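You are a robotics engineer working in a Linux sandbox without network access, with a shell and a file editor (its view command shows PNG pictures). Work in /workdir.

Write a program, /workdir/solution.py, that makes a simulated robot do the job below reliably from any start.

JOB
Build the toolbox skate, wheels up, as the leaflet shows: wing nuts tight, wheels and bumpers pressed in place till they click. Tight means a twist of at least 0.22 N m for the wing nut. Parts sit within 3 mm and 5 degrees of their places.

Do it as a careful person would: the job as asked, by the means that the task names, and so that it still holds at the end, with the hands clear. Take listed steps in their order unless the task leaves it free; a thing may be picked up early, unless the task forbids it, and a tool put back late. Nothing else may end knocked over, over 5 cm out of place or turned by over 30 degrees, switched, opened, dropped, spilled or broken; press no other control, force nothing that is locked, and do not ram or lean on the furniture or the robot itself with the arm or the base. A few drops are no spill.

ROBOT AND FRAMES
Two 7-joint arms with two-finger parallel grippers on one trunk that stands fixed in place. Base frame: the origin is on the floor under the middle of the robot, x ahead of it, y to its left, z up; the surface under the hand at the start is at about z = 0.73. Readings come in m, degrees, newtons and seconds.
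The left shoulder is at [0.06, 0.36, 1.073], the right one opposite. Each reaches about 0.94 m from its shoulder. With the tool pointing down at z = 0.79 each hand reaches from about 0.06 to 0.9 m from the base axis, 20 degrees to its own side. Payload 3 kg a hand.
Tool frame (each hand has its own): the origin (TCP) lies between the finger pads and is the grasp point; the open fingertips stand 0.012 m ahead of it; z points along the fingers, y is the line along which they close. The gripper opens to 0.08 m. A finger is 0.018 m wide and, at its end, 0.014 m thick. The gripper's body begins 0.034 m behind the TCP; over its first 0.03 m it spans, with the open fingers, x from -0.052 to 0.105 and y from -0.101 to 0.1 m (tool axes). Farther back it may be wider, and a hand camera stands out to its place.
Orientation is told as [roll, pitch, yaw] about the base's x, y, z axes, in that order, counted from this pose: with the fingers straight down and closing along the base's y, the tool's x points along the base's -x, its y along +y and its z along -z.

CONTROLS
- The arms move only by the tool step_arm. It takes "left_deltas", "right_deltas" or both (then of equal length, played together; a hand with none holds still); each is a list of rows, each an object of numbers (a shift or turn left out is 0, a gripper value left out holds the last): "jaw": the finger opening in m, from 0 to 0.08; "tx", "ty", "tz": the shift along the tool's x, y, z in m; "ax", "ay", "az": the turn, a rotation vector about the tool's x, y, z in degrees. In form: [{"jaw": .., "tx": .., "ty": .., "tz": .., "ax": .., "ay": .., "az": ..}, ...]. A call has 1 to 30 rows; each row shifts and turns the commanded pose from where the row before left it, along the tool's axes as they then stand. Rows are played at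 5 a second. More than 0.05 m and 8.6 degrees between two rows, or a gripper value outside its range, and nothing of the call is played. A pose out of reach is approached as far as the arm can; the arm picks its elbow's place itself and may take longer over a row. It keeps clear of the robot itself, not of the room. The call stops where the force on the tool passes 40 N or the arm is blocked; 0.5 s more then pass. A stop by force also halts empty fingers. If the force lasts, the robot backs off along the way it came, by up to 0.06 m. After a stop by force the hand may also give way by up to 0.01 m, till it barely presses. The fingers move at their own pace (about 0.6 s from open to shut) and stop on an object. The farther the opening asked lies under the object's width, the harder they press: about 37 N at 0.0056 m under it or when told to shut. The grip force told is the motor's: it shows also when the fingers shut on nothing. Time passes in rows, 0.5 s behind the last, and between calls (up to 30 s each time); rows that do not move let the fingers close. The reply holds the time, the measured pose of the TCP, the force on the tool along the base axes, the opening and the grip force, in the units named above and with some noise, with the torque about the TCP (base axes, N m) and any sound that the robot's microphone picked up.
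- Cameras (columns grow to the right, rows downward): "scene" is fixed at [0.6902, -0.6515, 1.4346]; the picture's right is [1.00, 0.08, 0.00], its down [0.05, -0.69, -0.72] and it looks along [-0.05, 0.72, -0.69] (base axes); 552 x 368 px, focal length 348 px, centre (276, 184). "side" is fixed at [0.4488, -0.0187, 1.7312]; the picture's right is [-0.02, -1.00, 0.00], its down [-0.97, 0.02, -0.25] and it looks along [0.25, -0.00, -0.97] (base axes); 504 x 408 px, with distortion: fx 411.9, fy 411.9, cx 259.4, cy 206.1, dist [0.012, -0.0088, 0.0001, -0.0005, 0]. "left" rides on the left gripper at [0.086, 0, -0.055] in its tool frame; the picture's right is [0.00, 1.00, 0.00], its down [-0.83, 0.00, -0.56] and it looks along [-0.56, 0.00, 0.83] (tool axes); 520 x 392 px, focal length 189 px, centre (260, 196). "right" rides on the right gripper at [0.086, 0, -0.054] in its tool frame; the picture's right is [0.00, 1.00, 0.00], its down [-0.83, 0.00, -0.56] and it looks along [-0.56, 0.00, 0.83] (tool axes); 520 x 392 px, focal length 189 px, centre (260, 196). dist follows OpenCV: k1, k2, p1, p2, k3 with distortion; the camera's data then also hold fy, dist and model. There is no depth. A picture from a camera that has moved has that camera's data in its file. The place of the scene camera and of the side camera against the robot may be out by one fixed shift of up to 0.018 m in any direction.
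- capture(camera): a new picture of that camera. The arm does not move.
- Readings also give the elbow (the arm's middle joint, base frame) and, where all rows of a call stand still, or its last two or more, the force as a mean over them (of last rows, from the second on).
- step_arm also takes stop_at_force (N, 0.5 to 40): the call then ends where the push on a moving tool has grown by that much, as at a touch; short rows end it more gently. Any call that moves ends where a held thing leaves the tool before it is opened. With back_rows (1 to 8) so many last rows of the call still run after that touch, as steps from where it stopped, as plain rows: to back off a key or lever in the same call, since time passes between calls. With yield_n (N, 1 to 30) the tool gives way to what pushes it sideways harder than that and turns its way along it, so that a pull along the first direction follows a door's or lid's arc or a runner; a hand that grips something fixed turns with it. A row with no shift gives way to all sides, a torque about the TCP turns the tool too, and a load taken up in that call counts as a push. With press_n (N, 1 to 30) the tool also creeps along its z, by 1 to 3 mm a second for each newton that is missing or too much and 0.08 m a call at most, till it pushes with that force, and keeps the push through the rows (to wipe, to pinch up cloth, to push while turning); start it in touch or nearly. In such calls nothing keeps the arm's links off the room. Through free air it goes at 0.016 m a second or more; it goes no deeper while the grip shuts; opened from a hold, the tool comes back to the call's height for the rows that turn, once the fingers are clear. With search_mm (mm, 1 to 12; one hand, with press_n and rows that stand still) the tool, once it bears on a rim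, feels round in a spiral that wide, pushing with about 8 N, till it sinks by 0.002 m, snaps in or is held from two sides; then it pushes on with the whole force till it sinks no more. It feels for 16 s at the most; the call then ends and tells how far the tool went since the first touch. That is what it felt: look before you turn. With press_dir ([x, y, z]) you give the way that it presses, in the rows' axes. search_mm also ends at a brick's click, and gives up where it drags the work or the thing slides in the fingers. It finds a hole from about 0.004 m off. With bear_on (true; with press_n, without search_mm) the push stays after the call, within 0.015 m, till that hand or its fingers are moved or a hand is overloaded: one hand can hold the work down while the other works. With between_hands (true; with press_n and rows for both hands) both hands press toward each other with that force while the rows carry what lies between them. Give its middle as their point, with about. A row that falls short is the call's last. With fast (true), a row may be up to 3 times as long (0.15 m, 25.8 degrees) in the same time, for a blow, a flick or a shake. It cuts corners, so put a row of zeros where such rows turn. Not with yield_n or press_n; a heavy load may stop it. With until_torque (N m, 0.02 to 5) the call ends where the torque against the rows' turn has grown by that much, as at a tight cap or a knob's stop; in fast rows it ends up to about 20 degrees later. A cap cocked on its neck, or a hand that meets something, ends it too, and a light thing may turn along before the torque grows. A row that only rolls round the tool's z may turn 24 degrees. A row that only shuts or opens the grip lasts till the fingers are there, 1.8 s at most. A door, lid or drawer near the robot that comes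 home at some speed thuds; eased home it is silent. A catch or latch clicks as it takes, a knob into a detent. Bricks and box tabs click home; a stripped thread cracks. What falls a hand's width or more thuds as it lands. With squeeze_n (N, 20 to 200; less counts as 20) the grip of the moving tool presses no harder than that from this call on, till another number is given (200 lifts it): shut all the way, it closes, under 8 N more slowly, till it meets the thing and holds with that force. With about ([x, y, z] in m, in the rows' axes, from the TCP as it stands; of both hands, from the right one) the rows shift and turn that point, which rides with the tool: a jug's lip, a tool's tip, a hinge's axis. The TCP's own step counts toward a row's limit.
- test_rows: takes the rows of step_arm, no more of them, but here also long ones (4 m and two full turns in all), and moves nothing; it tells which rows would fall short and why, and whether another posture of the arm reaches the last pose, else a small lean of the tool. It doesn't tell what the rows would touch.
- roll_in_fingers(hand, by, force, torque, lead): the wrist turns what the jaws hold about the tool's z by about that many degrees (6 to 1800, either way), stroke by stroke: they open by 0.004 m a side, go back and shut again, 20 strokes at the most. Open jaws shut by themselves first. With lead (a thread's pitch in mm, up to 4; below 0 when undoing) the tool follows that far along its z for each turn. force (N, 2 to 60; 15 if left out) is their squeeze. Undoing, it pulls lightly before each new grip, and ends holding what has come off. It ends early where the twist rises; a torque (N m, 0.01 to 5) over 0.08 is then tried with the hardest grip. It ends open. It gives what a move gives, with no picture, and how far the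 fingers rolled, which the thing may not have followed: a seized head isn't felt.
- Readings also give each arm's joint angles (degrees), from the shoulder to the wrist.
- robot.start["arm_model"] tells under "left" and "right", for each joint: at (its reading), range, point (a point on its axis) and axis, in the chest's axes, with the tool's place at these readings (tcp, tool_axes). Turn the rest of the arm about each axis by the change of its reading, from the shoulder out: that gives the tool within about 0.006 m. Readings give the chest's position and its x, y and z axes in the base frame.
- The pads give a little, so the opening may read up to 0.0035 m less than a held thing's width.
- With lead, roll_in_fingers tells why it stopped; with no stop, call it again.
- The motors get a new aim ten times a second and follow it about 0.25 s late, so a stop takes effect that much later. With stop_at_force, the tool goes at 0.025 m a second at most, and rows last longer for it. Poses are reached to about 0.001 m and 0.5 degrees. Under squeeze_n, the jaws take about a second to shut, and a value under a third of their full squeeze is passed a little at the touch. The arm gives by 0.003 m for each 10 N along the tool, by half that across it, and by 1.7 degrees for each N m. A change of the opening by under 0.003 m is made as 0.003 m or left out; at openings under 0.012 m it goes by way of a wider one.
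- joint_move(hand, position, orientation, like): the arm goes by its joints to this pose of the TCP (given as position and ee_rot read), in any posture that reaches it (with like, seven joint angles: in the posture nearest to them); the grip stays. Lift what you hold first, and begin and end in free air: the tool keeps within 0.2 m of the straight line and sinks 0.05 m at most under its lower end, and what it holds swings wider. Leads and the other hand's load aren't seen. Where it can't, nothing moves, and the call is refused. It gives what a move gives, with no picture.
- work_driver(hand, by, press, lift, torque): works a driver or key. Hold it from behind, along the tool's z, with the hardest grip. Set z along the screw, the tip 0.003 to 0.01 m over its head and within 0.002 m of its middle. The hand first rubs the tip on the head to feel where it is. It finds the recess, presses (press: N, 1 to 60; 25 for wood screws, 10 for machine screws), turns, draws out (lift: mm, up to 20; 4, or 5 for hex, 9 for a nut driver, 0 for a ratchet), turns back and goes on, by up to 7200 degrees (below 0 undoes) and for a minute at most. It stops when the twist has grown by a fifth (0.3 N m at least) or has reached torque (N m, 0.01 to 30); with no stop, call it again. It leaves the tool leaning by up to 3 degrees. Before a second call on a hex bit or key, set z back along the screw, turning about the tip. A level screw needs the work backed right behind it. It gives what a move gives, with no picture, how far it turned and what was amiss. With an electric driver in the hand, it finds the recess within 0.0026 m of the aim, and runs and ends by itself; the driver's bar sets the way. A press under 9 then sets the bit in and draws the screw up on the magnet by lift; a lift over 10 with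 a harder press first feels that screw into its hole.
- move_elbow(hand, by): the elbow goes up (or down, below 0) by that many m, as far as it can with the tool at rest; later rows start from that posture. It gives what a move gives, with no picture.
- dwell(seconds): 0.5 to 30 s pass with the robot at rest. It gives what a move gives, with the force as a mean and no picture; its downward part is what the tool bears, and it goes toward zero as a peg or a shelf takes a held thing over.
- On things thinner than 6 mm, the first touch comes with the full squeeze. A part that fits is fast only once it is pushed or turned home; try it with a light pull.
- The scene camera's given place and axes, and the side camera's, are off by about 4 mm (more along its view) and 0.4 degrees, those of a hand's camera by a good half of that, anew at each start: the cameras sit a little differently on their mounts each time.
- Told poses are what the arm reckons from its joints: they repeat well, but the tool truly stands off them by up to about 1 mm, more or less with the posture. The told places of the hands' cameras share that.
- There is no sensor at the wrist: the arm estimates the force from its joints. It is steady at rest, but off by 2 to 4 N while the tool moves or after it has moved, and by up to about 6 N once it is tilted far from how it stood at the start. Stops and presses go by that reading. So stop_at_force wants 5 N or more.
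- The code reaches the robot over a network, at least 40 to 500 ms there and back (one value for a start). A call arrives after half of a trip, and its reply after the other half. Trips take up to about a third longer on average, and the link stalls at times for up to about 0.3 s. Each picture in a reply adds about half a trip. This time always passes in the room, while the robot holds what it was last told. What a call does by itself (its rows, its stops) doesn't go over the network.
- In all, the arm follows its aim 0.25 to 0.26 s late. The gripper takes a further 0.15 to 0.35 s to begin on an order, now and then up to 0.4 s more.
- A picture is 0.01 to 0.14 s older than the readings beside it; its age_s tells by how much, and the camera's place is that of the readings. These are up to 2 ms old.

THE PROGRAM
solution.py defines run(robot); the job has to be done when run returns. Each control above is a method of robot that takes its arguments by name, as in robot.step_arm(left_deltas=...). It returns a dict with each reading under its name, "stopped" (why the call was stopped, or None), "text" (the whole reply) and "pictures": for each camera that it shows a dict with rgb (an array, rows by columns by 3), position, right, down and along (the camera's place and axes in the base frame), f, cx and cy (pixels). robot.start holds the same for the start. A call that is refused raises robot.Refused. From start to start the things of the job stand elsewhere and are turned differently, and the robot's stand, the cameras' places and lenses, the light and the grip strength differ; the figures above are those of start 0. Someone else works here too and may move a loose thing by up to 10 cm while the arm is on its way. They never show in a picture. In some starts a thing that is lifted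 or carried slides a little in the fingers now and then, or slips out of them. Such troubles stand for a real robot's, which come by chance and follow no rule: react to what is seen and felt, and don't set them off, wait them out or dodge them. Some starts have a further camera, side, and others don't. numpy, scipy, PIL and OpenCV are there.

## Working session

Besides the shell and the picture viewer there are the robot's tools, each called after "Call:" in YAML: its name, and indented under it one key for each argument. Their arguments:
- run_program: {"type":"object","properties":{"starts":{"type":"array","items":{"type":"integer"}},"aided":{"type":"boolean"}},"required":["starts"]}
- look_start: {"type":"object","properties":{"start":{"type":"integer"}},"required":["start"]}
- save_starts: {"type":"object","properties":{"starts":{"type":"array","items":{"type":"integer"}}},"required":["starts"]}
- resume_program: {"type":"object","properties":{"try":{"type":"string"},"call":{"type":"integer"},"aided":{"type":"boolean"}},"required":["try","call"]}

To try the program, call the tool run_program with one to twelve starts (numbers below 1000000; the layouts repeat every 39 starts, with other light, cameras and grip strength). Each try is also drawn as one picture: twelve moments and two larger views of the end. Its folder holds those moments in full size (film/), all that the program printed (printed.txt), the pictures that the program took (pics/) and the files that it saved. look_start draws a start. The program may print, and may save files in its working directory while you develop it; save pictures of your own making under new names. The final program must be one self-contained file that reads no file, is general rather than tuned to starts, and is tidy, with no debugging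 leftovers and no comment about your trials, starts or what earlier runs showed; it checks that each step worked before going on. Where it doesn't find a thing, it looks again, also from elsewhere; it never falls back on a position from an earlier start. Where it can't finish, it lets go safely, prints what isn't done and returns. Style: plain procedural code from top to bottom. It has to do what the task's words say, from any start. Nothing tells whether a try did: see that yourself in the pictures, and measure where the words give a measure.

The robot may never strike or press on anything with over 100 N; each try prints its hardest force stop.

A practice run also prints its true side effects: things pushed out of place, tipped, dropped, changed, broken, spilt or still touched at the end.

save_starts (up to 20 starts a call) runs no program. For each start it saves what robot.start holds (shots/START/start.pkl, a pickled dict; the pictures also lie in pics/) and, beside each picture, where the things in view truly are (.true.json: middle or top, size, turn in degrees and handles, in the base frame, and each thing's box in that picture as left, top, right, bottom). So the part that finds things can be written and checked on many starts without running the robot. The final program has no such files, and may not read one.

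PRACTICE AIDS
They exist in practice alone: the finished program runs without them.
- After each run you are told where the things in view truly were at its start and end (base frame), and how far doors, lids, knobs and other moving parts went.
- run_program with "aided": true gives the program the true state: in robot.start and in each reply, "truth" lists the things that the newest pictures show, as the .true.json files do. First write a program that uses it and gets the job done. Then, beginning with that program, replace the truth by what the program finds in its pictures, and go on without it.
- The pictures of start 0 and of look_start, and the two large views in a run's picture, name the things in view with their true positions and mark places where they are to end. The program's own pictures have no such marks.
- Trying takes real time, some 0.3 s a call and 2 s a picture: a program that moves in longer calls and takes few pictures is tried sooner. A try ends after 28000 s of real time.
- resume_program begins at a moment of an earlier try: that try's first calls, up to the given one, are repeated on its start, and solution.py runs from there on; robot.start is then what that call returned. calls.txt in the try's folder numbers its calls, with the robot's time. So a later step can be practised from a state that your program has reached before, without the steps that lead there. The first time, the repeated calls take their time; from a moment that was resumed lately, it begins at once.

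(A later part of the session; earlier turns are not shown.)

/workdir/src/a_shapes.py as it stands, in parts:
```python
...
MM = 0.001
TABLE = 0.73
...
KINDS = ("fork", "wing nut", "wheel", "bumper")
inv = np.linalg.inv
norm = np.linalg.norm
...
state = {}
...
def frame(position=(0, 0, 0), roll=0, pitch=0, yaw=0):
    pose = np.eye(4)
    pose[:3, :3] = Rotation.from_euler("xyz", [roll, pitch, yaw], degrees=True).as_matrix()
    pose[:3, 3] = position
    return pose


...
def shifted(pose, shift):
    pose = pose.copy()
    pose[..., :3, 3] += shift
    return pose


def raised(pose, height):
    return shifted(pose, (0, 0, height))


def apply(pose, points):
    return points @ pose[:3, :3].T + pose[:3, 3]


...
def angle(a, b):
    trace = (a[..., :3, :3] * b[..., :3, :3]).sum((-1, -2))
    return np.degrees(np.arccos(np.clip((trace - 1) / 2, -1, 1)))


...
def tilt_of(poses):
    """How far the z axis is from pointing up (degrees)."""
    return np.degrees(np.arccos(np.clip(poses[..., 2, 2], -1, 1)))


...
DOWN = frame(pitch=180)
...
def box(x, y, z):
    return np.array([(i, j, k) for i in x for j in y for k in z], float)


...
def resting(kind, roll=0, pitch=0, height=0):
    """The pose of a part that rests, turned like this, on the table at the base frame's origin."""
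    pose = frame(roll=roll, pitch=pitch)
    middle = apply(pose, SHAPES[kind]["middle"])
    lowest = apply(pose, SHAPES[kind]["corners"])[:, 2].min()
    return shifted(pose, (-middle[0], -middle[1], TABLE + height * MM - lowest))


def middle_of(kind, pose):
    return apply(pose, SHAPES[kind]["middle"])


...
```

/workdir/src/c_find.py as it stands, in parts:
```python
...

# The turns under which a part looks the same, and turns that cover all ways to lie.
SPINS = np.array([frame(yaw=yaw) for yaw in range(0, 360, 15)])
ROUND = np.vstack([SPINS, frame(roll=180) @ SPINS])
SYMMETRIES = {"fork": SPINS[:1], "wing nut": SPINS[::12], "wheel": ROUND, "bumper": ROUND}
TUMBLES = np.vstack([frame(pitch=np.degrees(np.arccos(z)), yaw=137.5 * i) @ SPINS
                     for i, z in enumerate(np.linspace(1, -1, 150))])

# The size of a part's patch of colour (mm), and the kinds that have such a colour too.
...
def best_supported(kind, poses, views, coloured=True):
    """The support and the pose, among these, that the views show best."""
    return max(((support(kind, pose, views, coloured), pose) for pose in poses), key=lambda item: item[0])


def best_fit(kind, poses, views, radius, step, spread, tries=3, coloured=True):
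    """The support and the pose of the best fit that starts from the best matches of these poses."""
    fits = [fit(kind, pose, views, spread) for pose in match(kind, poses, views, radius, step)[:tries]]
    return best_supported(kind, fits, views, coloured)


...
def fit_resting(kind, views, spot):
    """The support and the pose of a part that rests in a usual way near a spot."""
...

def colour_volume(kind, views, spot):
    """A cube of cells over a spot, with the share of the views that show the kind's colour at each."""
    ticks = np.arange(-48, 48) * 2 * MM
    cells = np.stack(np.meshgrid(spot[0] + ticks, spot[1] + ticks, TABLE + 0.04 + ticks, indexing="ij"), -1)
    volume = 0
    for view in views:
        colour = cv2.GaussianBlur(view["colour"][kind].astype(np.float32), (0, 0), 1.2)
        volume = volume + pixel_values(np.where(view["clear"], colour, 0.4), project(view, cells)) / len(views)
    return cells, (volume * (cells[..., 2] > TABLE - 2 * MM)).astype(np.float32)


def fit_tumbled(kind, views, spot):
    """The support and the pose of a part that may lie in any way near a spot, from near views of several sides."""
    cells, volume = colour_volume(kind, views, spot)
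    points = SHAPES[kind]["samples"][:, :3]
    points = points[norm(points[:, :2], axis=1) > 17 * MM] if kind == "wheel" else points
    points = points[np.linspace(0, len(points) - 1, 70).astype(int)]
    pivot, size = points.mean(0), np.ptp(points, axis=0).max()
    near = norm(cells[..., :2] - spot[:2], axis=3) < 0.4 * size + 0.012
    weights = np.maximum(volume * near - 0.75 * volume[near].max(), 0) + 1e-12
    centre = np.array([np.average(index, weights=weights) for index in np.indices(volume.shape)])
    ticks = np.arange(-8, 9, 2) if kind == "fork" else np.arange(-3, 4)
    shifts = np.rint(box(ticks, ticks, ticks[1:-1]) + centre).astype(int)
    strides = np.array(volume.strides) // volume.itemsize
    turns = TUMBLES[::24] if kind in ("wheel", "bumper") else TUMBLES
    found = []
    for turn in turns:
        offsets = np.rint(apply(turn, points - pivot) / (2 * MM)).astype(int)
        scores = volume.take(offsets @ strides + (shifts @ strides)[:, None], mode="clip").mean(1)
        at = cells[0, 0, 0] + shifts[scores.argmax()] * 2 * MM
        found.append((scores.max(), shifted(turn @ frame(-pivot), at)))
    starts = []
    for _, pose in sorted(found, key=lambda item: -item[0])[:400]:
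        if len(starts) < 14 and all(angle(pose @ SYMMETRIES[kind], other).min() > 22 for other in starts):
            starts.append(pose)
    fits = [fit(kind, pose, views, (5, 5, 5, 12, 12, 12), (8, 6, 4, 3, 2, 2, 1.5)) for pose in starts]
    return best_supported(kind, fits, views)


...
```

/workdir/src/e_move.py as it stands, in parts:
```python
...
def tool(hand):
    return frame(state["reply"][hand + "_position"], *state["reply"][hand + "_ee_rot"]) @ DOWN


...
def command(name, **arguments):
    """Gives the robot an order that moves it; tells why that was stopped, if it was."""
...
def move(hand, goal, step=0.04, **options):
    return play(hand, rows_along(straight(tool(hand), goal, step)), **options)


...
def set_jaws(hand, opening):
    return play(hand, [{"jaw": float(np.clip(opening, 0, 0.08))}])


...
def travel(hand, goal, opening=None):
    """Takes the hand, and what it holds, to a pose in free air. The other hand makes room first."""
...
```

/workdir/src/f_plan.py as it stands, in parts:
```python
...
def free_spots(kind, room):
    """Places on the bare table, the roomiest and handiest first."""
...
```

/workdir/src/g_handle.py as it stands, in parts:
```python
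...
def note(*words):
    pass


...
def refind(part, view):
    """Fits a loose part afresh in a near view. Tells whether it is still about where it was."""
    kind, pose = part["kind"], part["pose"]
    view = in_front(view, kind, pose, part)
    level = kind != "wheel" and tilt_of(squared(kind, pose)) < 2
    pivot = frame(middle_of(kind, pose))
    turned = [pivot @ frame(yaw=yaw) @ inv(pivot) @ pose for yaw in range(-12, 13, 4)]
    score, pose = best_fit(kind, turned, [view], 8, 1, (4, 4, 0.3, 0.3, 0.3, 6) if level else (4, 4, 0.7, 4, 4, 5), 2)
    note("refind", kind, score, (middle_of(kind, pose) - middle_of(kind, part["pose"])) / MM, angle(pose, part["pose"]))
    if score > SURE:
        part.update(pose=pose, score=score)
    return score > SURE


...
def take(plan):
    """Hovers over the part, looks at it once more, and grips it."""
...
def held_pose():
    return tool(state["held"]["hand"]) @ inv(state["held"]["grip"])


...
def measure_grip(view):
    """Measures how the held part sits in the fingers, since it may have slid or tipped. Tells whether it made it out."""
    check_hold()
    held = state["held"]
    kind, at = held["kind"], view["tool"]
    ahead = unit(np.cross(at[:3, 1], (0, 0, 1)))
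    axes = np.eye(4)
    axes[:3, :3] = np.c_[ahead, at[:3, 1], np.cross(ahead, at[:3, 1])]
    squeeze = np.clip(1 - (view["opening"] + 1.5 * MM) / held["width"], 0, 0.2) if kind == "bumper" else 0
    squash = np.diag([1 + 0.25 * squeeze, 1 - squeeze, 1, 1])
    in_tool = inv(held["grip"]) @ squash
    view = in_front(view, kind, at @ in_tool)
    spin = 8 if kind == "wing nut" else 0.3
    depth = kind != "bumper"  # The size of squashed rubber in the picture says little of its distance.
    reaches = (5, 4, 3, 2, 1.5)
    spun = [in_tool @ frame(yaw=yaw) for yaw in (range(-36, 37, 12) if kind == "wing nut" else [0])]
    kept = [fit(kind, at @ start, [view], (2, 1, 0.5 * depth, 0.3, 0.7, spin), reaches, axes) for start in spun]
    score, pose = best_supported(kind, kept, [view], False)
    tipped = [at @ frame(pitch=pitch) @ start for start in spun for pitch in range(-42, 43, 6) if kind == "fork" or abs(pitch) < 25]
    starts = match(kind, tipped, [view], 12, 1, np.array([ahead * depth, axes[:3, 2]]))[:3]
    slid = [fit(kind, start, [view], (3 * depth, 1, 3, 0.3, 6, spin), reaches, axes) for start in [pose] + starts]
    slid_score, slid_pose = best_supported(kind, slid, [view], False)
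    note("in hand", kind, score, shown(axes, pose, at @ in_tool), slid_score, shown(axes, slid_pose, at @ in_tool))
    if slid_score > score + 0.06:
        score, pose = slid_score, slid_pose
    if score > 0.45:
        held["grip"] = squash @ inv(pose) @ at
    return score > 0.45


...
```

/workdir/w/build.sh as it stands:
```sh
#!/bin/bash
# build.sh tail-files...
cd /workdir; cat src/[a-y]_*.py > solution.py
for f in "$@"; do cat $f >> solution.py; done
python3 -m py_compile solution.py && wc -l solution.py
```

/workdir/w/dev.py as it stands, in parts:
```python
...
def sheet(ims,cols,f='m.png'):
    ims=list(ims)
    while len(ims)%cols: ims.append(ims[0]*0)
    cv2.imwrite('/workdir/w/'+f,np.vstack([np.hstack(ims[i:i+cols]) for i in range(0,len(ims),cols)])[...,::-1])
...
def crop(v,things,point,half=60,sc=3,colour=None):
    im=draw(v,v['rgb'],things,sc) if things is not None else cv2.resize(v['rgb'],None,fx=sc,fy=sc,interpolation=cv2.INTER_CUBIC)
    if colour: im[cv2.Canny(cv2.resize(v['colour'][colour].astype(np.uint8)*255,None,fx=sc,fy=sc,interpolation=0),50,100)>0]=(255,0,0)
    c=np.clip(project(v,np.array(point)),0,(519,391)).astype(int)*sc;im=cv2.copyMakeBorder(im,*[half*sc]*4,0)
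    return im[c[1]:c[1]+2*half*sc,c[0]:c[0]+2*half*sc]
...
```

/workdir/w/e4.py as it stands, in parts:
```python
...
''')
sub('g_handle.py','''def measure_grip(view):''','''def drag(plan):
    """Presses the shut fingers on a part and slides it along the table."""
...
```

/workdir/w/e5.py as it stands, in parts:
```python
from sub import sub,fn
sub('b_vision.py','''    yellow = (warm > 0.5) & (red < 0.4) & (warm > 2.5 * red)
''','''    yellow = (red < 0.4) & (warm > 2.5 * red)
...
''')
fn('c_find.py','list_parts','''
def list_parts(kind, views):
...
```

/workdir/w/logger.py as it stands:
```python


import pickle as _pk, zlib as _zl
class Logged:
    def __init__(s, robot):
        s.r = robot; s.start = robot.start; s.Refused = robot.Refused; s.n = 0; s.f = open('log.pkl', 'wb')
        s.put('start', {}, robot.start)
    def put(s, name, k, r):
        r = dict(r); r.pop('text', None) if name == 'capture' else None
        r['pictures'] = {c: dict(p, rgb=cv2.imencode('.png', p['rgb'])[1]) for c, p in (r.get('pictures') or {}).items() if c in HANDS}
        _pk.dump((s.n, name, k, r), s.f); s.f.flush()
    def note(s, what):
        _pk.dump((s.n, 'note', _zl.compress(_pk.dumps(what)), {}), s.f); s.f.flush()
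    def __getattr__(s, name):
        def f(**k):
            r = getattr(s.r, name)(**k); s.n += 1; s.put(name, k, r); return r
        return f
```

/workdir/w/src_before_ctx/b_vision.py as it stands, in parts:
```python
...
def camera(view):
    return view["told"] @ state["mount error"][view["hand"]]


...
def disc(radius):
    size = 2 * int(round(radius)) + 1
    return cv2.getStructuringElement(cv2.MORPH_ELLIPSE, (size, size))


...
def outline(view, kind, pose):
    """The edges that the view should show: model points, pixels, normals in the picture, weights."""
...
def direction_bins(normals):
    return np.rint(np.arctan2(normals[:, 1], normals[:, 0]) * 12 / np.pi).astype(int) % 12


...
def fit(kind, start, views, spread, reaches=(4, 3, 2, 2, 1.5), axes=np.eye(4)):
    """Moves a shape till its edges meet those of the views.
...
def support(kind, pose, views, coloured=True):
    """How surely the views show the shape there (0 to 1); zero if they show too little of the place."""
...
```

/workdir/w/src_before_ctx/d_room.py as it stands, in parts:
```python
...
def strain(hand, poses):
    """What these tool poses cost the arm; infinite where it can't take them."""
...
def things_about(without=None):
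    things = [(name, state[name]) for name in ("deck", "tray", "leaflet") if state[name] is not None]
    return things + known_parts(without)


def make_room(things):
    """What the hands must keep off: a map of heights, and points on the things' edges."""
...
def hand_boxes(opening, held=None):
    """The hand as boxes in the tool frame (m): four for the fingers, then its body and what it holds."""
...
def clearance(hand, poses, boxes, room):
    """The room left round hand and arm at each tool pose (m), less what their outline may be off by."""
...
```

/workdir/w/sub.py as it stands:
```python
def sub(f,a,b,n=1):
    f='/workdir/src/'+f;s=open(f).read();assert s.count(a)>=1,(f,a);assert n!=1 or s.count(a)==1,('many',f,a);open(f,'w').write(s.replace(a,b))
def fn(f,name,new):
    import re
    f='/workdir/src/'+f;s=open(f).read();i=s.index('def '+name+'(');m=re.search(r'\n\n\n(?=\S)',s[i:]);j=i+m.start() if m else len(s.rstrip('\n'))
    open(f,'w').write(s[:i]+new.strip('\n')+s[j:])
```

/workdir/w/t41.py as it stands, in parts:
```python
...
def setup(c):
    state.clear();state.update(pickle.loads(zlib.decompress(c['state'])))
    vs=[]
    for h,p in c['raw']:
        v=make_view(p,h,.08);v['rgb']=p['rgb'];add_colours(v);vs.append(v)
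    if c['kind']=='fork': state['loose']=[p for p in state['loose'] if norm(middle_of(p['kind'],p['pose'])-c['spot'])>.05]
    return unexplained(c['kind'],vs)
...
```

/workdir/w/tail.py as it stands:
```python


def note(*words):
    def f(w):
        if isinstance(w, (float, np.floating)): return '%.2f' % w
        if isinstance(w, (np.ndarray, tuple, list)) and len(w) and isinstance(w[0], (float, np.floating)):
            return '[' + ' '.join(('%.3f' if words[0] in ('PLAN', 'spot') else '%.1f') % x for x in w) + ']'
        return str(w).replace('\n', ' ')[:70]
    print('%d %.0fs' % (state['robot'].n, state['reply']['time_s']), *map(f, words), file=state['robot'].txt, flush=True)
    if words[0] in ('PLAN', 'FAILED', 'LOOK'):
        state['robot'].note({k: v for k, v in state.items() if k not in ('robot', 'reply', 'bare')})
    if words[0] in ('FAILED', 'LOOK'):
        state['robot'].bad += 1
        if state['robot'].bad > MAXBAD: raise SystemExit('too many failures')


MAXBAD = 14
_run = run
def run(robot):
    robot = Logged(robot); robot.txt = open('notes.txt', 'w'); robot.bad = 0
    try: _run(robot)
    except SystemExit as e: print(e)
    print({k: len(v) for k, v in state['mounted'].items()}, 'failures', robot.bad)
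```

```bash
cd /workdir/src; PYTHONPATH=/workdir/w python3 - <<'E'
from sub import *
fn('b_vision.py','match','''
def patch(radius, step, plane=np.eye(3)[:2]):
    """Shifts that cover a square of a plane; its half width and their spacing are in mm."""
    ticks = np.arange(-radius, radius + 1e-6, step) * MM
    return box(ticks, ticks, [0])[:, :2] @ plane


def match(kind, poses, views, shifts, slack=1):
    """Tries each pose at all the shifts and gives its best place, the best matches first. Slack is in pixels."""
    images = [np.array([cv2.GaussianBlur(cv2.dilate(np.minimum(edge, 150) * view["clear"], disc(slack)), (0, 0), 0.8 * slack)
                        for edge in view["edges"]]) for view in views]
    found = []
    for pose in poses:
        total, weight = np.zeros(len(shifts)), np.zeros(len(shifts))
        for view, image in zip(views, images):
            points, _, normals, weights = outline(view, kind, pose)
            some = slice(0, None, 1 + len(points) // (120 if slack == 1 else 60))
            to_camera, (height, width) = inv(camera(view)), view["clear"].shape
            x, y, z = (np.add.outer(shift, point, dtype=np.float32) for shift, point
                       in zip(to_camera[:3, :3] @ shifts.T, apply(to_camera @ pose, points[some]).T))
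            scale = np.float32(view["f"]) / np.maximum(z, 0.005)
            column, row = (np.clip(at * scale + np.float32(centre + 0.5), 0, size - 1).astype(np.int32)
                           for at, centre, size in zip((x, y), view["centre"], (width, height)))
            pixel = row * width + column
            seen = view["clear"].take(pixel)
            weights = (weights[some] / (weights[some].sum() + 1e-9)).astype(np.float32)
            total += (image.take(pixel + direction_bins(normals[some]) * height * width) * seen) @ weights
            weight += seen @ weights
        scores = total / (weight + 0.15 * len(views))
        found.append((scores.max(), shifted(pose, shifts[scores.argmax()])))
    return [pose for _, pose in sorted(found, key=lambda item: -item[0])]
''')
sub('c_find.py','match(kind, poses, views, radius, step)[:tries]','match(kind, poses, views, patch(radius, step))[:tries]')
sub('g_handle.py','match(kind, tipped, [view], 12, 1, np.array([ahead * depth, axes[:3, 2]]))[:3]','match(kind, tipped, [view], patch(12, 1, np.array([ahead * depth, axes[:3, 2]])))[:3]')
fn('c_find.py','colour_volume','XXX')
sub('c_find.py','XXX\n\n\n','')
fn('c_find.py','fit_tumbled','''
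def fit_tumbled(kind, views, spot):
    """The support and the pose of a part that may lie in any way near a spot, from near views of several sides."""
    if kind in ("wheel", "bumper"):
        ways = [resting(kind, pitch=pitch) for pitch in range(0, 91, 10)]
    else:
        heights = np.linspace(1, -1, 100 if kind == "fork" else 50)
        ways = [resting(kind, 137.5 * i, np.degrees(np.arcsin(z))) for i, z in enumerate(heights)]
    poses = [frame((spot[0], spot[1], 0)) @ spin @ way for way in ways for spin in SPINS]
    radius, step, heights = (48, 4, (0, 8, 16)) if kind == "fork" else (24 if kind == "wheel" else 12, 3, range(0, 25, 4))
    shifts = np.vstack([patch(radius, step) + (0, 0, height * MM) for height in heights])
    starts = match(kind, poses, views, shifts[norm(shifts[:, :2], axis=1) < (radius + 2) * MM], step)[:20]
    fits = [fit(kind, pose, views, (5, 5, 5, 12, 12, 12), (10, 8, 6, 4, 3, 2, 2, 1.5)) for pose in starts]
    return best_supported(kind, fits, views, kind != "fork")  # Bright steel shows the colours of what is round it.
''')
sub('c_find.py','''# The turns under which a part looks the same, and turns that cover all ways to lie.
''','''# The turns under which a part looks the same.
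''')
sub('c_find.py','''TUMBLES = np.vstack([frame(pitch=np.degrees(np.arccos(z)), yaw=137.5 * i) @ SPINS
                     for i, z in enumerate(np.linspace(1, -1, 150))])
''','')
E
grep -n "TUMBLES\|soft edges\|match(" *.py; cd ../w; cat > t43.py <<'E'
exec(open('t41.py').read().split("def match2")[0])
kinds=sys.argv[1].split(',');pick=sys.argv[2:];ims=[]
for c in cases:
    if c['kind'] not in kinds or (pick and not any(p==f"{c['run']}:{c['n']}" for p in pick)) or (c['kind']=='wing nut' and c['tumb']<.3): continue
    vs=setup(c);t=time.time();kind=c['kind']
    s,p=fit_tumbled(kind,vs,c['spot'])
    print(c['run'],c['n'],kind,'old',c['rest'],c['tumb'],'new %.2f col %.2f rest %.2f'%(s,support(kind,p,vs),fit_resting(kind,vs,c['spot'])[0]),(middle_of(kind,p)*1000).round(),'tilt %.0f'%tilt_of(p),'t %.0f'%(time.time()-t),flush=True)
    if c['run']+str(c['n']) in('016_start128100','014_start568'): ims+=[crop(v,[(kind,p)],middle_of(kind,p),70,3) for v in vs]
if ims: sheet(ims,3)
E
C="040_start166:46 040_start166:59 040_start166:287 040_start166:338 016_start125:129 016_start125:175 016_start125:149 016_start125:276 016_start125:319 014_start3:133 016_start128:100 016_start128:74 016_start128:80 016_start128:86 014_start5:68"
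(python t43.py "wing nut,wheel,bumper" > o1.txt &  python t43.py fork $C > o2.txt; wait); cat o1.txt o2.txt
```

```text
b_vision.py:237:def match(kind, poses, views, shifts, slack=1):
c_find.py:79:    fits = [fit(kind, pose, views, spread) for pose in match(kind, poses, views, patch(radius, step))[:tries]]
c_find.py:231:    starts = match(kind, poses, views, shifts[norm(shifts[:, :2], axis=1) < (radius + 2) * MM], step)[:20]
g_handle.py:118:    starts = match(kind, tipped, [view], patch(12, 1, np.array([ahead * depth, axes[:3, 2]])))[:3]
014_start56 148 wing nut old 0.23 0.8 new 0.80 col 0.80 rest 0.24 [551.  35. 759.] tilt 1 t 3
014_start63 102 wing nut old 0.67 0.71 new 0.71 col 0.71 rest 0.67 [ 760. -445.  740.] tilt 1 t 3
014_start66 213 wing nut old 0.33 0.51 new 0.79 col 0.79 rest 0.33 [ 686. -115.  753.] tilt 0 t 3
015_start116 106 wing nut old 0.34 0.79 new 0.80 col 0.80 rest 0.34 [603. -65. 754.] tilt 0 t 3
015_start80 279 wing nut old 0.23 0.69 new 0.69 col 0.69 rest 0.23 [737.  77. 739.] tilt 88 t 3
015_start80 535 bumper old 0.74 0.85 new 0.85 col 0.85 rest 0.73 [ 580. -170.  747.] tilt 2 t 1
015_start82 143 wing nut old 0.46 0.83 new 0.83 col 0.83 rest 0.46 [604. -64. 751.] tilt 1 t 3
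015_start88 88 wing nut old 0.72 0.73 new 0.74 col 0.74 rest 0.72 [400.  97. 740.] tilt 1 t 3
015_start88 299 wing nut old 0.38 0.77 new 0.77 col 0.77 rest 0.32 [ 554. -117.  752.] tilt 1 t 3
026_start128 219 wing nut old 0.21 0.71 new 0.71 col 0.71 rest 0.20 [ 652. -139.  739.] tilt 90 t 3
026_start128 240 wing nut old 0.25 0.72 new 0.72 col 0.72 rest 0.25 [417.  97. 738.] tilt 127 t 3
026_start128 263 wing nut old 0.21 0.72 new 0.71 col 0.71 rest 0.19 [395. 112. 739.] tilt 89 t 3
026_start128 285 wing nut old 0.24 0.69 new 0.68 col 0.68 rest 0.23 [442. 103. 739.] tilt 90 t 3
026_start128 316 wing nut old 0.72 0.73 new 0.73 col 0.73 rest 0.72 [434. 155. 740.] tilt 1 t 3
026_start139 180 wing nut old 0.26 0.76 new 0.75 col 0.75 rest 0.26 [ 461. -117.  738.] tilt 90 t 3
026_start139 249 wing nut old 0.24 0.76 new 0.76 col 0.76 rest 0.24 [ 407. -103.  738.] tilt 91 t 3
026_start139 275 wing nut old 0.26 0.77 new 0.77 col 0.77 rest 0.23 [ 412. -123.  737.] tilt 127 t 3
026_start139 297 wing nut old 0.27 0.77 new 0.77 col 0.77 rest 0.28 [411. 151. 739.] tilt 91 t 3
026_start139 312 wing nut old 0.26 0.76 new 0.76 col 0.76 rest 0.26 [401. 181. 738.] tilt 90 t 3
026_start142 101 wing nut old 0.2 0.71 new 0.71 col 0.71 rest 0.20 [ 570. -133.  748.] tilt 135 t 3
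026_start142 317 wing nut old 0.16 0.69 new 0.02 col 0.02 rest 0.00 [ 571. -121.  749.] tilt 49 t 3
026_start142 361 wing nut old 0.23 0.36 new 0.37 col 0.37 rest 0.23 [ 604. -518.  736.] tilt 83 t 3
026_start142 420 wing nut old 0.15 0.32 new 0.31 col 0.31 rest 0.15 [ 603. -520.  734.] tilt 78 t 3
026_start142 432 wing nut old 0.21 0.31 new 0.37 col 0.37 rest 0.21 [ 603. -519.  737.] tilt 84 t 3
026_start142 444 wing nut old 0.18 0.33 new 0.34 col 0.34 rest 0.18 [ 540. -520.  735.] tilt 78 t 3
026_start142 450 wing nut old 0.2 0.7 new 0.71 col 0.71 rest 0.20 [ 570. -133.  748.] tilt 133 t 3
026_start142 469 wing nut old 0.25 0.65 new 0.66 col 0.66 rest 0.25 [392. -42. 739.] tilt 89 t 3
026_start142 589 wing nut old 0.36 0.76 new 0.76 col 0.76 rest 0.36 [ 545. -117.  752.] tilt 1 t 3
026_start143 86 wing nut old 0.31 0.74 new 0.74 col 0.74 rest 0.31 [571. -65. 753.] tilt 12 t 3
040_start161 251 wing nut old 0.61 0.61 new 0.61 col 0.61 rest 0.61 [412.  78. 740.] tilt 2 t 3
040_start172 359 wheel old 0.89 0.33 new 0.89 col 0.89 rest 0.89 [499. 218. 755.] tilt 94 t 2
040_start175 183 wing nut old 0.23 0.75 new 0.76 col 0.76 rest 0.23 [ 468. -139.  739.] tilt 90 t 3
014_start3 133 fork old 0.26 0.13 new 0.78 col 0.60 rest 0.26 [997. 306. 752.] tilt 0 t 12
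014_start5 68 fork old 0.47 0.14 new 0.72 col 0.47 rest 0.47 [832. 422. 752.] tilt 0 t 12
016_start125 129 fork old 0.03 0.24 new 0.36 col 0.24 rest 0.09 [784. -51. 785.] tilt 135 t 13
016_start125 149 fork old 0.15 0.06 new 0.36 col 0.16 rest 0.12 [246.  -7. 763.] tilt 144 t 12
016_start125 175 fork old 0.14 0.26 new 0.72 col 0.46 rest 0.05 [753. -76. 778.] tilt 37 t 12
016_start125 276 fork old 0.15 0.07 new 0.34 col 0.13 rest 0.16 [257.  35. 767.] tilt 168 t 12
016_start125 319 fork old 0.16 0.25 new 0.35 col 0.26 rest 0.14 [280. -32. 757.] tilt 152 t 13
016_start128 74 fork old 0.13 0.1 new 0.34 col 0.18 rest 0.13 [500.   8. 792.] tilt 90 t 13
016_start128 80 fork old 0.15 0.16 new 0.33 col 0.13 rest 0.10 [474.  -0. 788.] tilt 89 t 13
016_start128 86 fork old 0.16 0.1 new 0.30 col 0.07 rest 0.16 [623. -25. 763.] tilt 155 t 13
016_start128 100 fork old 0.32 0.11 new 0.28 col 0.15 rest 0.32 [844. 366. 782.] tilt 92 t 13
040_start166 46 fork old 0.29 0.17 new 0.83 col 0.67 rest 0.29 [573.  50. 765.] tilt 15 t 11
040_start166 59 fork old 0.16 0.21 new 0.38 col 0.27 rest 0.14 [566.  25. 765.] tilt 135 t 11
040_start166 287 fork old 0.14 0.12 new 0.87 col 0.58 rest 0.13 [574.  50. 764.] tilt 15 t 12
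040_start166 338 fork old 0.07 0.22 new 0.84 col 0.78 rest 0.07 [573.  50. 764.] tilt 15 t 12
```

View /workdir/w/m.png

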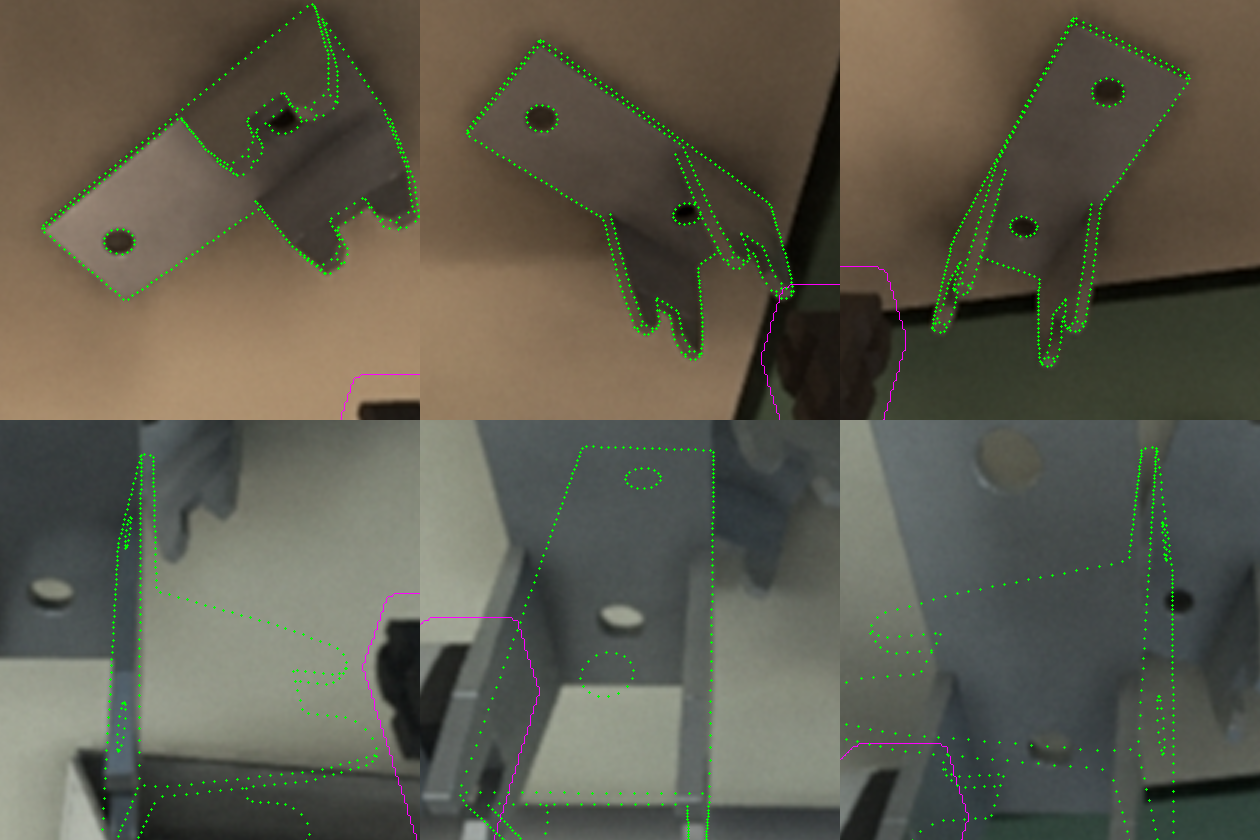

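```bash
cd /workdir/src; PYTHONPATH=/workdir/w python3 - <<'E'
from sub import *
sub('g_handle.py','''    score, pose = best_fit(kind, turned, [view], 8, 1, (4, 4, 0.3, 0.3, 0.3, 6) if level else (4, 4, 0.7, 4, 4, 5), 2)
''','''    spread = (4, 4, 0.3, 0.3, 0.3, 6) if level else (4, 4, 0.7, 4, 4, 5)
    score, pose = best_fit(kind, turned, [view], 8, 1, spread, 2, kind != "fork")
''')
E
cd ../w; cat > x5.py <<'E'


TESTKIND = "fork"
_mount = mount
def mount(plan):
    held = state["held"]; hand = held["hand"]; kind = held["kind"]
    if kind != TESTKIND or plan["place"] in DONE: return _mount(plan)
    DONE.add(plan["place"])
    rng = np.random.default_rng(int(1e4 * abs(state["deck"][0, 3])) + plan["place"] + SEED)
    room = make_room(things_about())
    for k in range(200):
        at = (state["deck"] @ frame((rng.uniform(-.05, .02), rng.uniform(-.12, .12), 0)))[:2, 3] if len(DONE) % 2 else free_spots(kind, room)[0]
        pose = frame(np.r_[at, TABLE + rng.uniform(.07, .12)], yaw=rng.uniform(0, 360)) @ frame(roll=rng.choice([-1, 1]) * rng.uniform(30, 58), pitch=rng.uniform(-35, 35)) @ DOWN
        if strain(hand, pose[None])[0] < 2 and clearance(hand, pose[None], hand_boxes(.08, held), room)[0] > .012 and angle(pose, tool(hand)) < 110: break
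    else: return _mount(plan)
    travel(hand, pose)
    state["lost"] = (kind, held_pose()[:3, 3]); state["held"] = None
    set_jaws(hand, .07); command("dwell", seconds=1)
    move(hand, raised(tool(hand), .04))
    note("TIPPED", state["lost"][1] * 1000)
DONE = set(); SEED = 0
def unfinished():
    return [kind for kind in KINDS[:KINDS.index(TESTKIND) + 1] if len(state["mounted"][kind]) < 4]
E
./build.sh w/logger.py w/tail.py w/x5.py
```

```text
2094 solution.py
```

Call:
run_program:
  starts: [166,147,153,170,172,175]

```text
start 166: the program ran to its end; ended at 340 s after 134 calls; force stops 0; side effects: none; picture: runs/041_start166/film.png
truly, at the start (base frame, m): wheel fork middle [0.555, 0.196, 0.751], turned -146.0 degrees; wheel fork middle [0.704, 0.332, 0.751], turned -79.0 degrees; wheel fork middle [0.659, 0.178, 0.751], turned -89.0 degrees; wheel fork middle [0.728, 0.27, 0.751], turned 92.0 degrees; wing nut middle [0.612, -0.382, 0.739], turned 164.0 degrees; wing nut middle [0.905, -0.37, 0.739], turned -80.0 degrees; wing nut middle [0.712, -0.292, 0.739], turned -144.0 degrees; wing nut middle [0.814, -0.321, 0.739], turned 174.0 degrees; skate wheel middle [0.795, 0.195, 0.75], turned -165.0 degrees; skate wheel middle [0.745, -0.043, 0.76], turned -82.0 degrees; skate wheel middle [0.776, 0.102, 0.75], turned -45.0 degrees; skate wheel middle [0.708, -0.444, 0.75], turned 100.0 degrees; corner bumper middle [0.598, -0.274, 0.737], turned 13.0 degrees; corner bumper middle [0.408, -0.362, 0.737], turned 30.0 degrees; corner bumper middle [0.49, -0.309, 0.737], turned 151.0 degrees; corner bumper middle [0.399, -0.093, 0.737], turned -146.0 degrees
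truly, at the end (base frame, m): wheel fork middle [0.553, -0.147, 0.759], turned -180.0 degrees; wheel fork middle [0.551, 0.027, 0.759], turned 0.0 degrees; wheel fork middle [0.633, 0.028, 0.759], turned 1.0 degrees; wheel fork middle [0.635, -0.147, 0.759], turned -180.0 degrees; wing nut middle [0.612, -0.382, 0.739], turned 164.0 degrees; wing nut middle [0.905, -0.37, 0.739], turned -80.0 degrees; wing nut middle [0.712, -0.292, 0.739], turned -144.0 degrees; wing nut middle [0.814, -0.321, 0.739], turned 174.0 degrees; skate wheel middle [0.795, 0.195, 0.75], turned -165.0 degrees; skate wheel middle [0.745, -0.043, 0.76], turned -82.0 degrees; skate wheel middle [0.776, 0.102, 0.75], turned -45.0 degrees; skate wheel middle [0.708, -0.444, 0.75], turned 100.0 degrees; corner bumper middle [0.598, -0.274, 0.737], turned 13.0 degrees; corner bumper middle [0.408, -0.362, 0.737], turned 30.0 degrees; corner bumper middle [0.49, -0.309, 0.737], turned 151.0 degrees; corner bumper middle [0.399, -0.093, 0.737], turned -146.0 degrees
{'fork': 4, 'wing nut': 0, 'wheel': 0, 'bumper': 0} failures 0

start 147: the program ran to its end; ended at 509 s after 203 calls; force stops 0; side effects: none; picture: runs/041_start147/film.png
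truly, at the start (base frame, m): wheel fork middle [0.767, 0.53, 0.751], turned -179.0 degrees; wheel fork middle [0.584, 0.408, 0.751], turned 163.0 degrees; wheel fork middle [0.66, 0.314, 0.751], turned 97.0 degrees; wheel fork middle [0.441, 0.289, 0.751], turned -129.0 degrees; wing nut middle [0.632, -0.288, 0.739], turned -122.0 degrees; wing nut middle [0.504, -0.173, 0.739], turned -136.0 degrees; wing nut middle [0.526, -0.3, 0.739], turned -177.0 degrees; wing nut middle [0.507, 0.133, 0.739], turned -88.0 degrees; skate wheel middle [0.676, 0.451, 0.75], turned -67.0 degrees; skate wheel middle [0.822, 0.36, 0.75], turned 73.0 degrees; skate wheel middle [0.822, -0.075, 0.749], turned -112.0 degrees; skate wheel middle [0.811, -0.147, 0.75], turned -113.0 degrees; corner bumper middle [0.862, -0.306, 0.737], turned 87.0 degrees; corner bumper middle [0.913, -0.213, 0.737], turned 150.0 degrees; corner bumper middle [0.622, -0.163, 0.737], turned 19.0 degrees; corner bumper middle [0.701, -0.168, 0.737], turned -67.0 degrees
truly, at the end (base frame, m): wheel fork middle [0.686, 0.003, 0.759], turned -180.0 degrees; wheel fork middle [0.604, 0.178, 0.759], turned 0.0 degrees; wheel fork middle [0.686, 0.178, 0.759], turned 0.0 degrees; wheel fork middle [0.604, 0.003, 0.759], turned 180.0 degrees; wing nut middle [0.632, -0.288, 0.739], turned -122.0 degrees; wing nut middle [0.504, -0.173, 0.739], turned -136.0 degrees; wing nut middle [0.526, -0.3, 0.739], turned -177.0 degrees; wing nut middle [0.507, 0.133, 0.739], turned -88.0 degrees; skate wheel middle [0.676, 0.451, 0.75], turned -67.0 degrees; skate wheel middle [0.822, 0.36, 0.75], turned 73.0 degrees; skate wheel middle [0.822, -0.075, 0.749], turned -112.0 degrees; skate wheel middle [0.811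, -0.147, 0.75], turned -113.0 degrees; corner bumper middle [0.862, -0.306, 0.737], turned 87.0 degrees; corner bumper middle [0.913, -0.213, 0.737], turned 150.0 degrees; corner bumper middle [0.622, -0.163, 0.737], turned 19.0 degrees; corner bumper middle [0.701, -0.168, 0.737], turned -67.0 degrees
Trying again: stopped in row 23 (left hand): the held thing left the tool; the commanded pose is now the measured one.
Trying again: the fork is not where it was seen.
{'fork': 4, 'wing nut': 0, 'wheel': 0, 'bumper': 0} failures 3

start 153: the program ran to its end; ended at 1189 s after 367 calls; force stops 0; side effects: none; picture: runs/041_start153/film.png
truly, at the start (base frame, m): wheel fork middle [0.784, 0.183, 0.751], turned -96.0 degrees; wheel fork middle [0.898, 0.303, 0.751], turned 82.0 degrees; wheel fork middle [0.624, 0.323, 0.751], turned -142.0 degrees; wheel fork middle [0.485, 0.2, 0.751], turned -179.0 degrees; wing nut middle [0.48, -0.139, 0.739], turned -43.0 degrees; wing nut middle [0.489, -0.209, 0.739], turned 34.0 degrees; wing nut middle [0.762, -0.382, 0.739], turned -105.0 degrees; wing nut middle [0.521, -0.344, 0.739], turned -55.0 degrees; skate wheel middle [0.454, 0.044, 0.75], turned 16.0 degrees; skate wheel middle [0.65, -0.291, 0.75], turned -140.0 degrees; skate wheel middle [0.751, -0.05, 0.749], turned -173.0 degrees; skate wheel middle [0.787, -0.26, 0.75], turned -37.0 degrees; corner bumper middle [0.467, -0.028, 0.737], turned 84.0 degrees; corner bumper middle [0.541, -0.418, 0.737], turned -59.0 degrees; corner bumper middle [0.668, -0.414, 0.737], turned -141.0 degrees; corner bumper middle [0.529, -0.284, 0.737], turned -5.0 degrees
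truly, at the end (base frame, m): wheel fork middle [0.683, 0.078, 0.759], turned 1.0 degrees; wheel fork middle [0.351, -0.194, 0.748], turned -105.0 degrees; wheel fork middle [0.603, -0.097, 0.759], turned -180.0 degrees; wheel fork middle [0.685, -0.097, 0.759], turned -180.0 degrees; wing nut middle [0.48, -0.139, 0.739], turned -43.0 degrees; wing nut middle [0.489, -0.209, 0.739], turned 34.0 degrees; wing nut middle [0.762, -0.382, 0.739], turned -105.0 degrees; wing nut middle [0.521, -0.344, 0.739], turned -55.0 degrees; skate wheel middle [0.454, 0.044, 0.75], turned 16.0 degrees; skate wheel middle [0.65, -0.291, 0.75], turned -140.0 degrees; skate wheel middle [0.751, -0.05, 0.749], turned -173.0 degrees; skate wheel middle [0.787, -0.26, 0.75], turned -37.0 degrees; corner bumper middle [0.467, -0.028, 0.737], turned 84.0 degrees; corner bumper middle [0.541, -0.418, 0.737], turned -59.0 degrees; corner bumper middle [0.668, -0.414, 0.737], turned -141.0 degrees; corner bumper middle [0.529, -0.284, 0.737], turned -5.0 degrees
Not done: 1 of the 4 forks are not mounted.
{'fork': 3, 'wing nut': 0, 'wheel': 0, 'bumper': 0} failures 7

start 170: the program ran to its end; ended at 462 s after 180 calls; force stops 0; side effects: none; picture: runs/041_start170/film.png
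truly, at the start (base frame, m): wheel fork middle [0.627, 0.271, 0.751], turned 105.0 degrees; wheel fork middle [0.573, 0.355, 0.751], turned 99.0 degrees; wheel fork middle [0.865, 0.318, 0.751], turned 176.0 degrees; wheel fork middle [0.742, 0.334, 0.751], turned -134.0 degrees; wing nut middle [0.833, -0.259, 0.739], turned -129.0 degrees; wing nut middle [0.673, -0.359, 0.739], turned -37.0 degrees; wing nut middle [0.536, -0.37, 0.739], turned 2.0 degrees; wing nut middle [0.539, -0.214, 0.739], turned -34.0 degrees; skate wheel middle [0.769, 0.084, 0.76], turned -89.0 degrees; skate wheel middle [0.794, 0.193, 0.75], turned 97.0 degrees; skate wheel middle [0.742, -0.268, 0.75], turned -152.0 degrees; skate wheel middle [0.924, -0.285, 0.75], turned -81.0 degrees; corner bumper middle [0.49, -0.084, 0.737], turned -5.0 degrees; corner bumper middle [0.743, -0.37, 0.737], turned 36.0 degrees; corner bumper middle [0.812, -0.203, 0.737], turned 6.0 degrees; corner bumper middle [0.461, -0.335, 0.737], turned 56.0 degrees
truly, at the end (base frame, m): wheel fork middle [0.605, -0.097, 0.759], turned 180.0 degrees; wheel fork middle [0.686, -0.097, 0.759], turned 180.0 degrees; wheel fork middle [0.604, 0.077, 0.759], turned 0.0 degrees; wheel fork middle [0.686, 0.077, 0.759], turned 0.0 degrees; wing nut middle [0.833, -0.259, 0.739], turned -129.0 degrees; wing nut middle [0.673, -0.359, 0.739], turned -37.0 degrees; wing nut middle [0.536, -0.37, 0.739], turned 2.0 degrees; wing nut middle [0.539, -0.214, 0.739], turned -34.0 degrees; skate wheel middle [0.769, 0.084, 0.76], turned -89.0 degrees; skate wheel middle [0.794, 0.193, 0.75], turned 97.0 degrees; skate wheel middle [0.742, -0.268, 0.75], turned -152.0 degrees; skate wheel middle [0.924, -0.285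, 0.75], turned -81.0 degrees; corner bumper middle [0.49, -0.084, 0.737], turned -5.0 degrees; corner bumper middle [0.743, -0.37, 0.737], turned 36.0 degrees; corner bumper middle [0.812, -0.203, 0.737], turned 6.0 degrees; corner bumper middle [0.461, -0.335, 0.737], turned 56.0 degrees
Trying again: the fork is not made out in the fingers.
{'fork': 4, 'wing nut': 0, 'wheel': 0, 'bumper': 0} failures 1

start 172: the program ran to its end; ended at 601 s after 241 calls; force stops 0; side effects: none; picture: runs/041_start172/film.png
truly, at the start (base frame, m): wheel fork middle [0.571, 0.384, 0.751], turned -106.0 degrees; wheel fork middle [0.461, 0.334, 0.751], turned 25.0 degrees; wheel fork middle [0.714, 0.367, 0.751], turned -59.0 degrees; wheel fork middle [0.759, 0.495, 0.751], turned 80.0 degrees; wing nut middle [0.589, -0.101, 0.739], turned -97.0 degrees; wing nut middle [0.742, -0.218, 0.739], turned -158.0 degrees; wing nut middle [0.8, -0.092, 0.739], turned -148.0 degrees; wing nut middle [0.704, 0.123, 0.739], turned 90.0 degrees; skate wheel middle [0.853, 0.424, 0.75], turned -103.0 degrees; skate wheel middle [0.677, -0.088, 0.75], turned -32.0 degrees; skate wheel middle [0.765, 0.151, 0.756], turned 31.0 degrees; skate wheel middle [0.414, 0.016, 0.75], turned -104.0 degrees; corner bumper middle [0.616, -0.164, 0.737], turned 52.0 degrees; corner bumper middle [0.678, -0.242, 0.737], turned -63.0 degrees; corner bumper middle [0.846, -0.23, 0.737], turned 164.0 degrees; corner bumper middle [0.489, -0.232, 0.737], turned 59.0 degrees
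truly, at the end (base frame, m): wheel fork middle [0.636, 0.054, 0.759], turned 180.0 degrees; wheel fork middle [0.554, 0.227, 0.759], turned 0.0 degrees; wheel fork middle [0.553, 0.053, 0.759], turned -180.0 degrees; wheel fork middle [0.636, 0.228, 0.759], turned 0.0 degrees; wing nut middle [0.589, -0.101, 0.739], turned -97.0 degrees; wing nut middle [0.742, -0.218, 0.739], turned -158.0 degrees; wing nut middle [0.8, -0.092, 0.739], turned -148.0 degrees; wing nut middle [0.704, 0.123, 0.739], turned 90.0 degrees; skate wheel middle [0.853, 0.424, 0.75], turned -103.0 degrees; skate wheel middle [0.677, -0.088, 0.75], turned -32.0 degrees; skate wheel middle [0.765, 0.151, 0.756], turned 31.0 degrees; skate wheel middle [0.376, 0.017, 0.749], turned -170.0 degrees; corner bumper middle [0.616, -0.164, 0.737], turned 52.0 degrees; corner bumper middle [0.678, -0.242, 0.737], turned -63.0 degrees; corner bumper middle [0.846, -0.23, 0.737], turned 164.0 degrees; corner bumper middle [0.489, -0.232, 0.737], turned 59.0 degrees
Trying again: the arm fell short.
Trying again: the arm fell short.
Trying again: the arm fell short.
Trying again: the arm fell short.
Trying again: the arm fell short.
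Trying again: the arm fell short.
Trying again: stopped in row 9 (left hand): the held thing left the tool; the commanded pose is now the measured one.
Trying again: stopped in row 4 (left hand): the held thing left the tool; the commanded pose is now the measured one.
Trying again: the fork is not where it was seen.
{'fork': 4, 'wing nut': 0, 'wheel': 0, 'bumper': 0} failures 9

start 175: the program ran to its end; ended at 356 s after 146 calls; force stops 0; side effects: none; picture: runs/041_start175/film.png
truly, at the start (base frame, m): wheel fork middle [0.826, 0.253, 0.751], turned -108.0 degrees; wheel fork middle [0.63, 0.29, 0.751], turned -14.0 degrees; wheel fork middle [0.728, 0.348, 0.751], turned 170.0 degrees; wheel fork middle [0.493, 0.359, 0.751], turned -149.0 degrees; wing nut middle [0.444, -0.103, 0.739], turned -105.0 degrees; wing nut middle [0.346, -0.301, 0.739], turned 110.0 degrees; wing nut middle [0.675, -0.252, 0.739], turned 164.0 degrees; wing nut middle [0.504, -0.236, 0.739], turned -102.0 degrees; skate wheel middle [0.456, 0.085, 0.75], turned 142.0 degrees; skate wheel middle [0.455, 0.159, 0.75], turned -32.0 degrees; skate wheel middle [0.758, -0.37, 0.75], turned 25.0 degrees; skate wheel middle [0.747, -0.229, 0.75], turned -130.0 degrees; corner bumper middle [0.877, -0.329, 0.737], turned 3.0 degrees; corner bumper middle [0.462, -0.42, 0.737], turned -3.0 degrees; corner bumper middle [0.435, -0.255, 0.737], turned -97.0 degrees; corner bumper middle [0.832, -0.263, 0.737], turned 76.0 degrees
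truly, at the end (base frame, m): wheel fork middle [0.634, -0.096, 0.759], turned -179.0 degrees; wheel fork middle [0.631, 0.078, 0.759], turned 2.0 degrees; wheel fork middle [0.549, 0.076, 0.759], turned 1.0 degrees; wheel fork middle [0.552, -0.097, 0.759], turned -179.0 degrees; wing nut middle [0.444, -0.103, 0.739], turned -105.0 degrees; wing nut middle [0.346, -0.301, 0.739], turned 110.0 degrees; wing nut middle [0.675, -0.252, 0.739], turned 164.0 degrees; wing nut middle [0.504, -0.236, 0.739], turned -102.0 degrees; skate wheel middle [0.456, 0.085, 0.75], turned 142.0 degrees; skate wheel middle [0.455, 0.159, 0.75], turned -32.0 degrees; skate wheel middle [0.758, -0.37, 0.75], turned 25.0 degrees; skate wheel middle [0.747, -0.229, 0.75], turned -130.0 degrees; corner bumper middle [0.877, -0.329, 0.737], turned 3.0 degrees; corner bumper middle [0.462, -0.42, 0.737], turned -3.0 degrees; corner bumper middle [0.435, -0.255, 0.737], turned -97.0 degrees; corner bumper middle [0.832, -0.263, 0.737], turned 76.0 degrees
Trying again: the fork is not where it was seen.
{'fork': 4, 'wing nut': 0, 'wheel': 0, 'bumper': 0} failures 1
```

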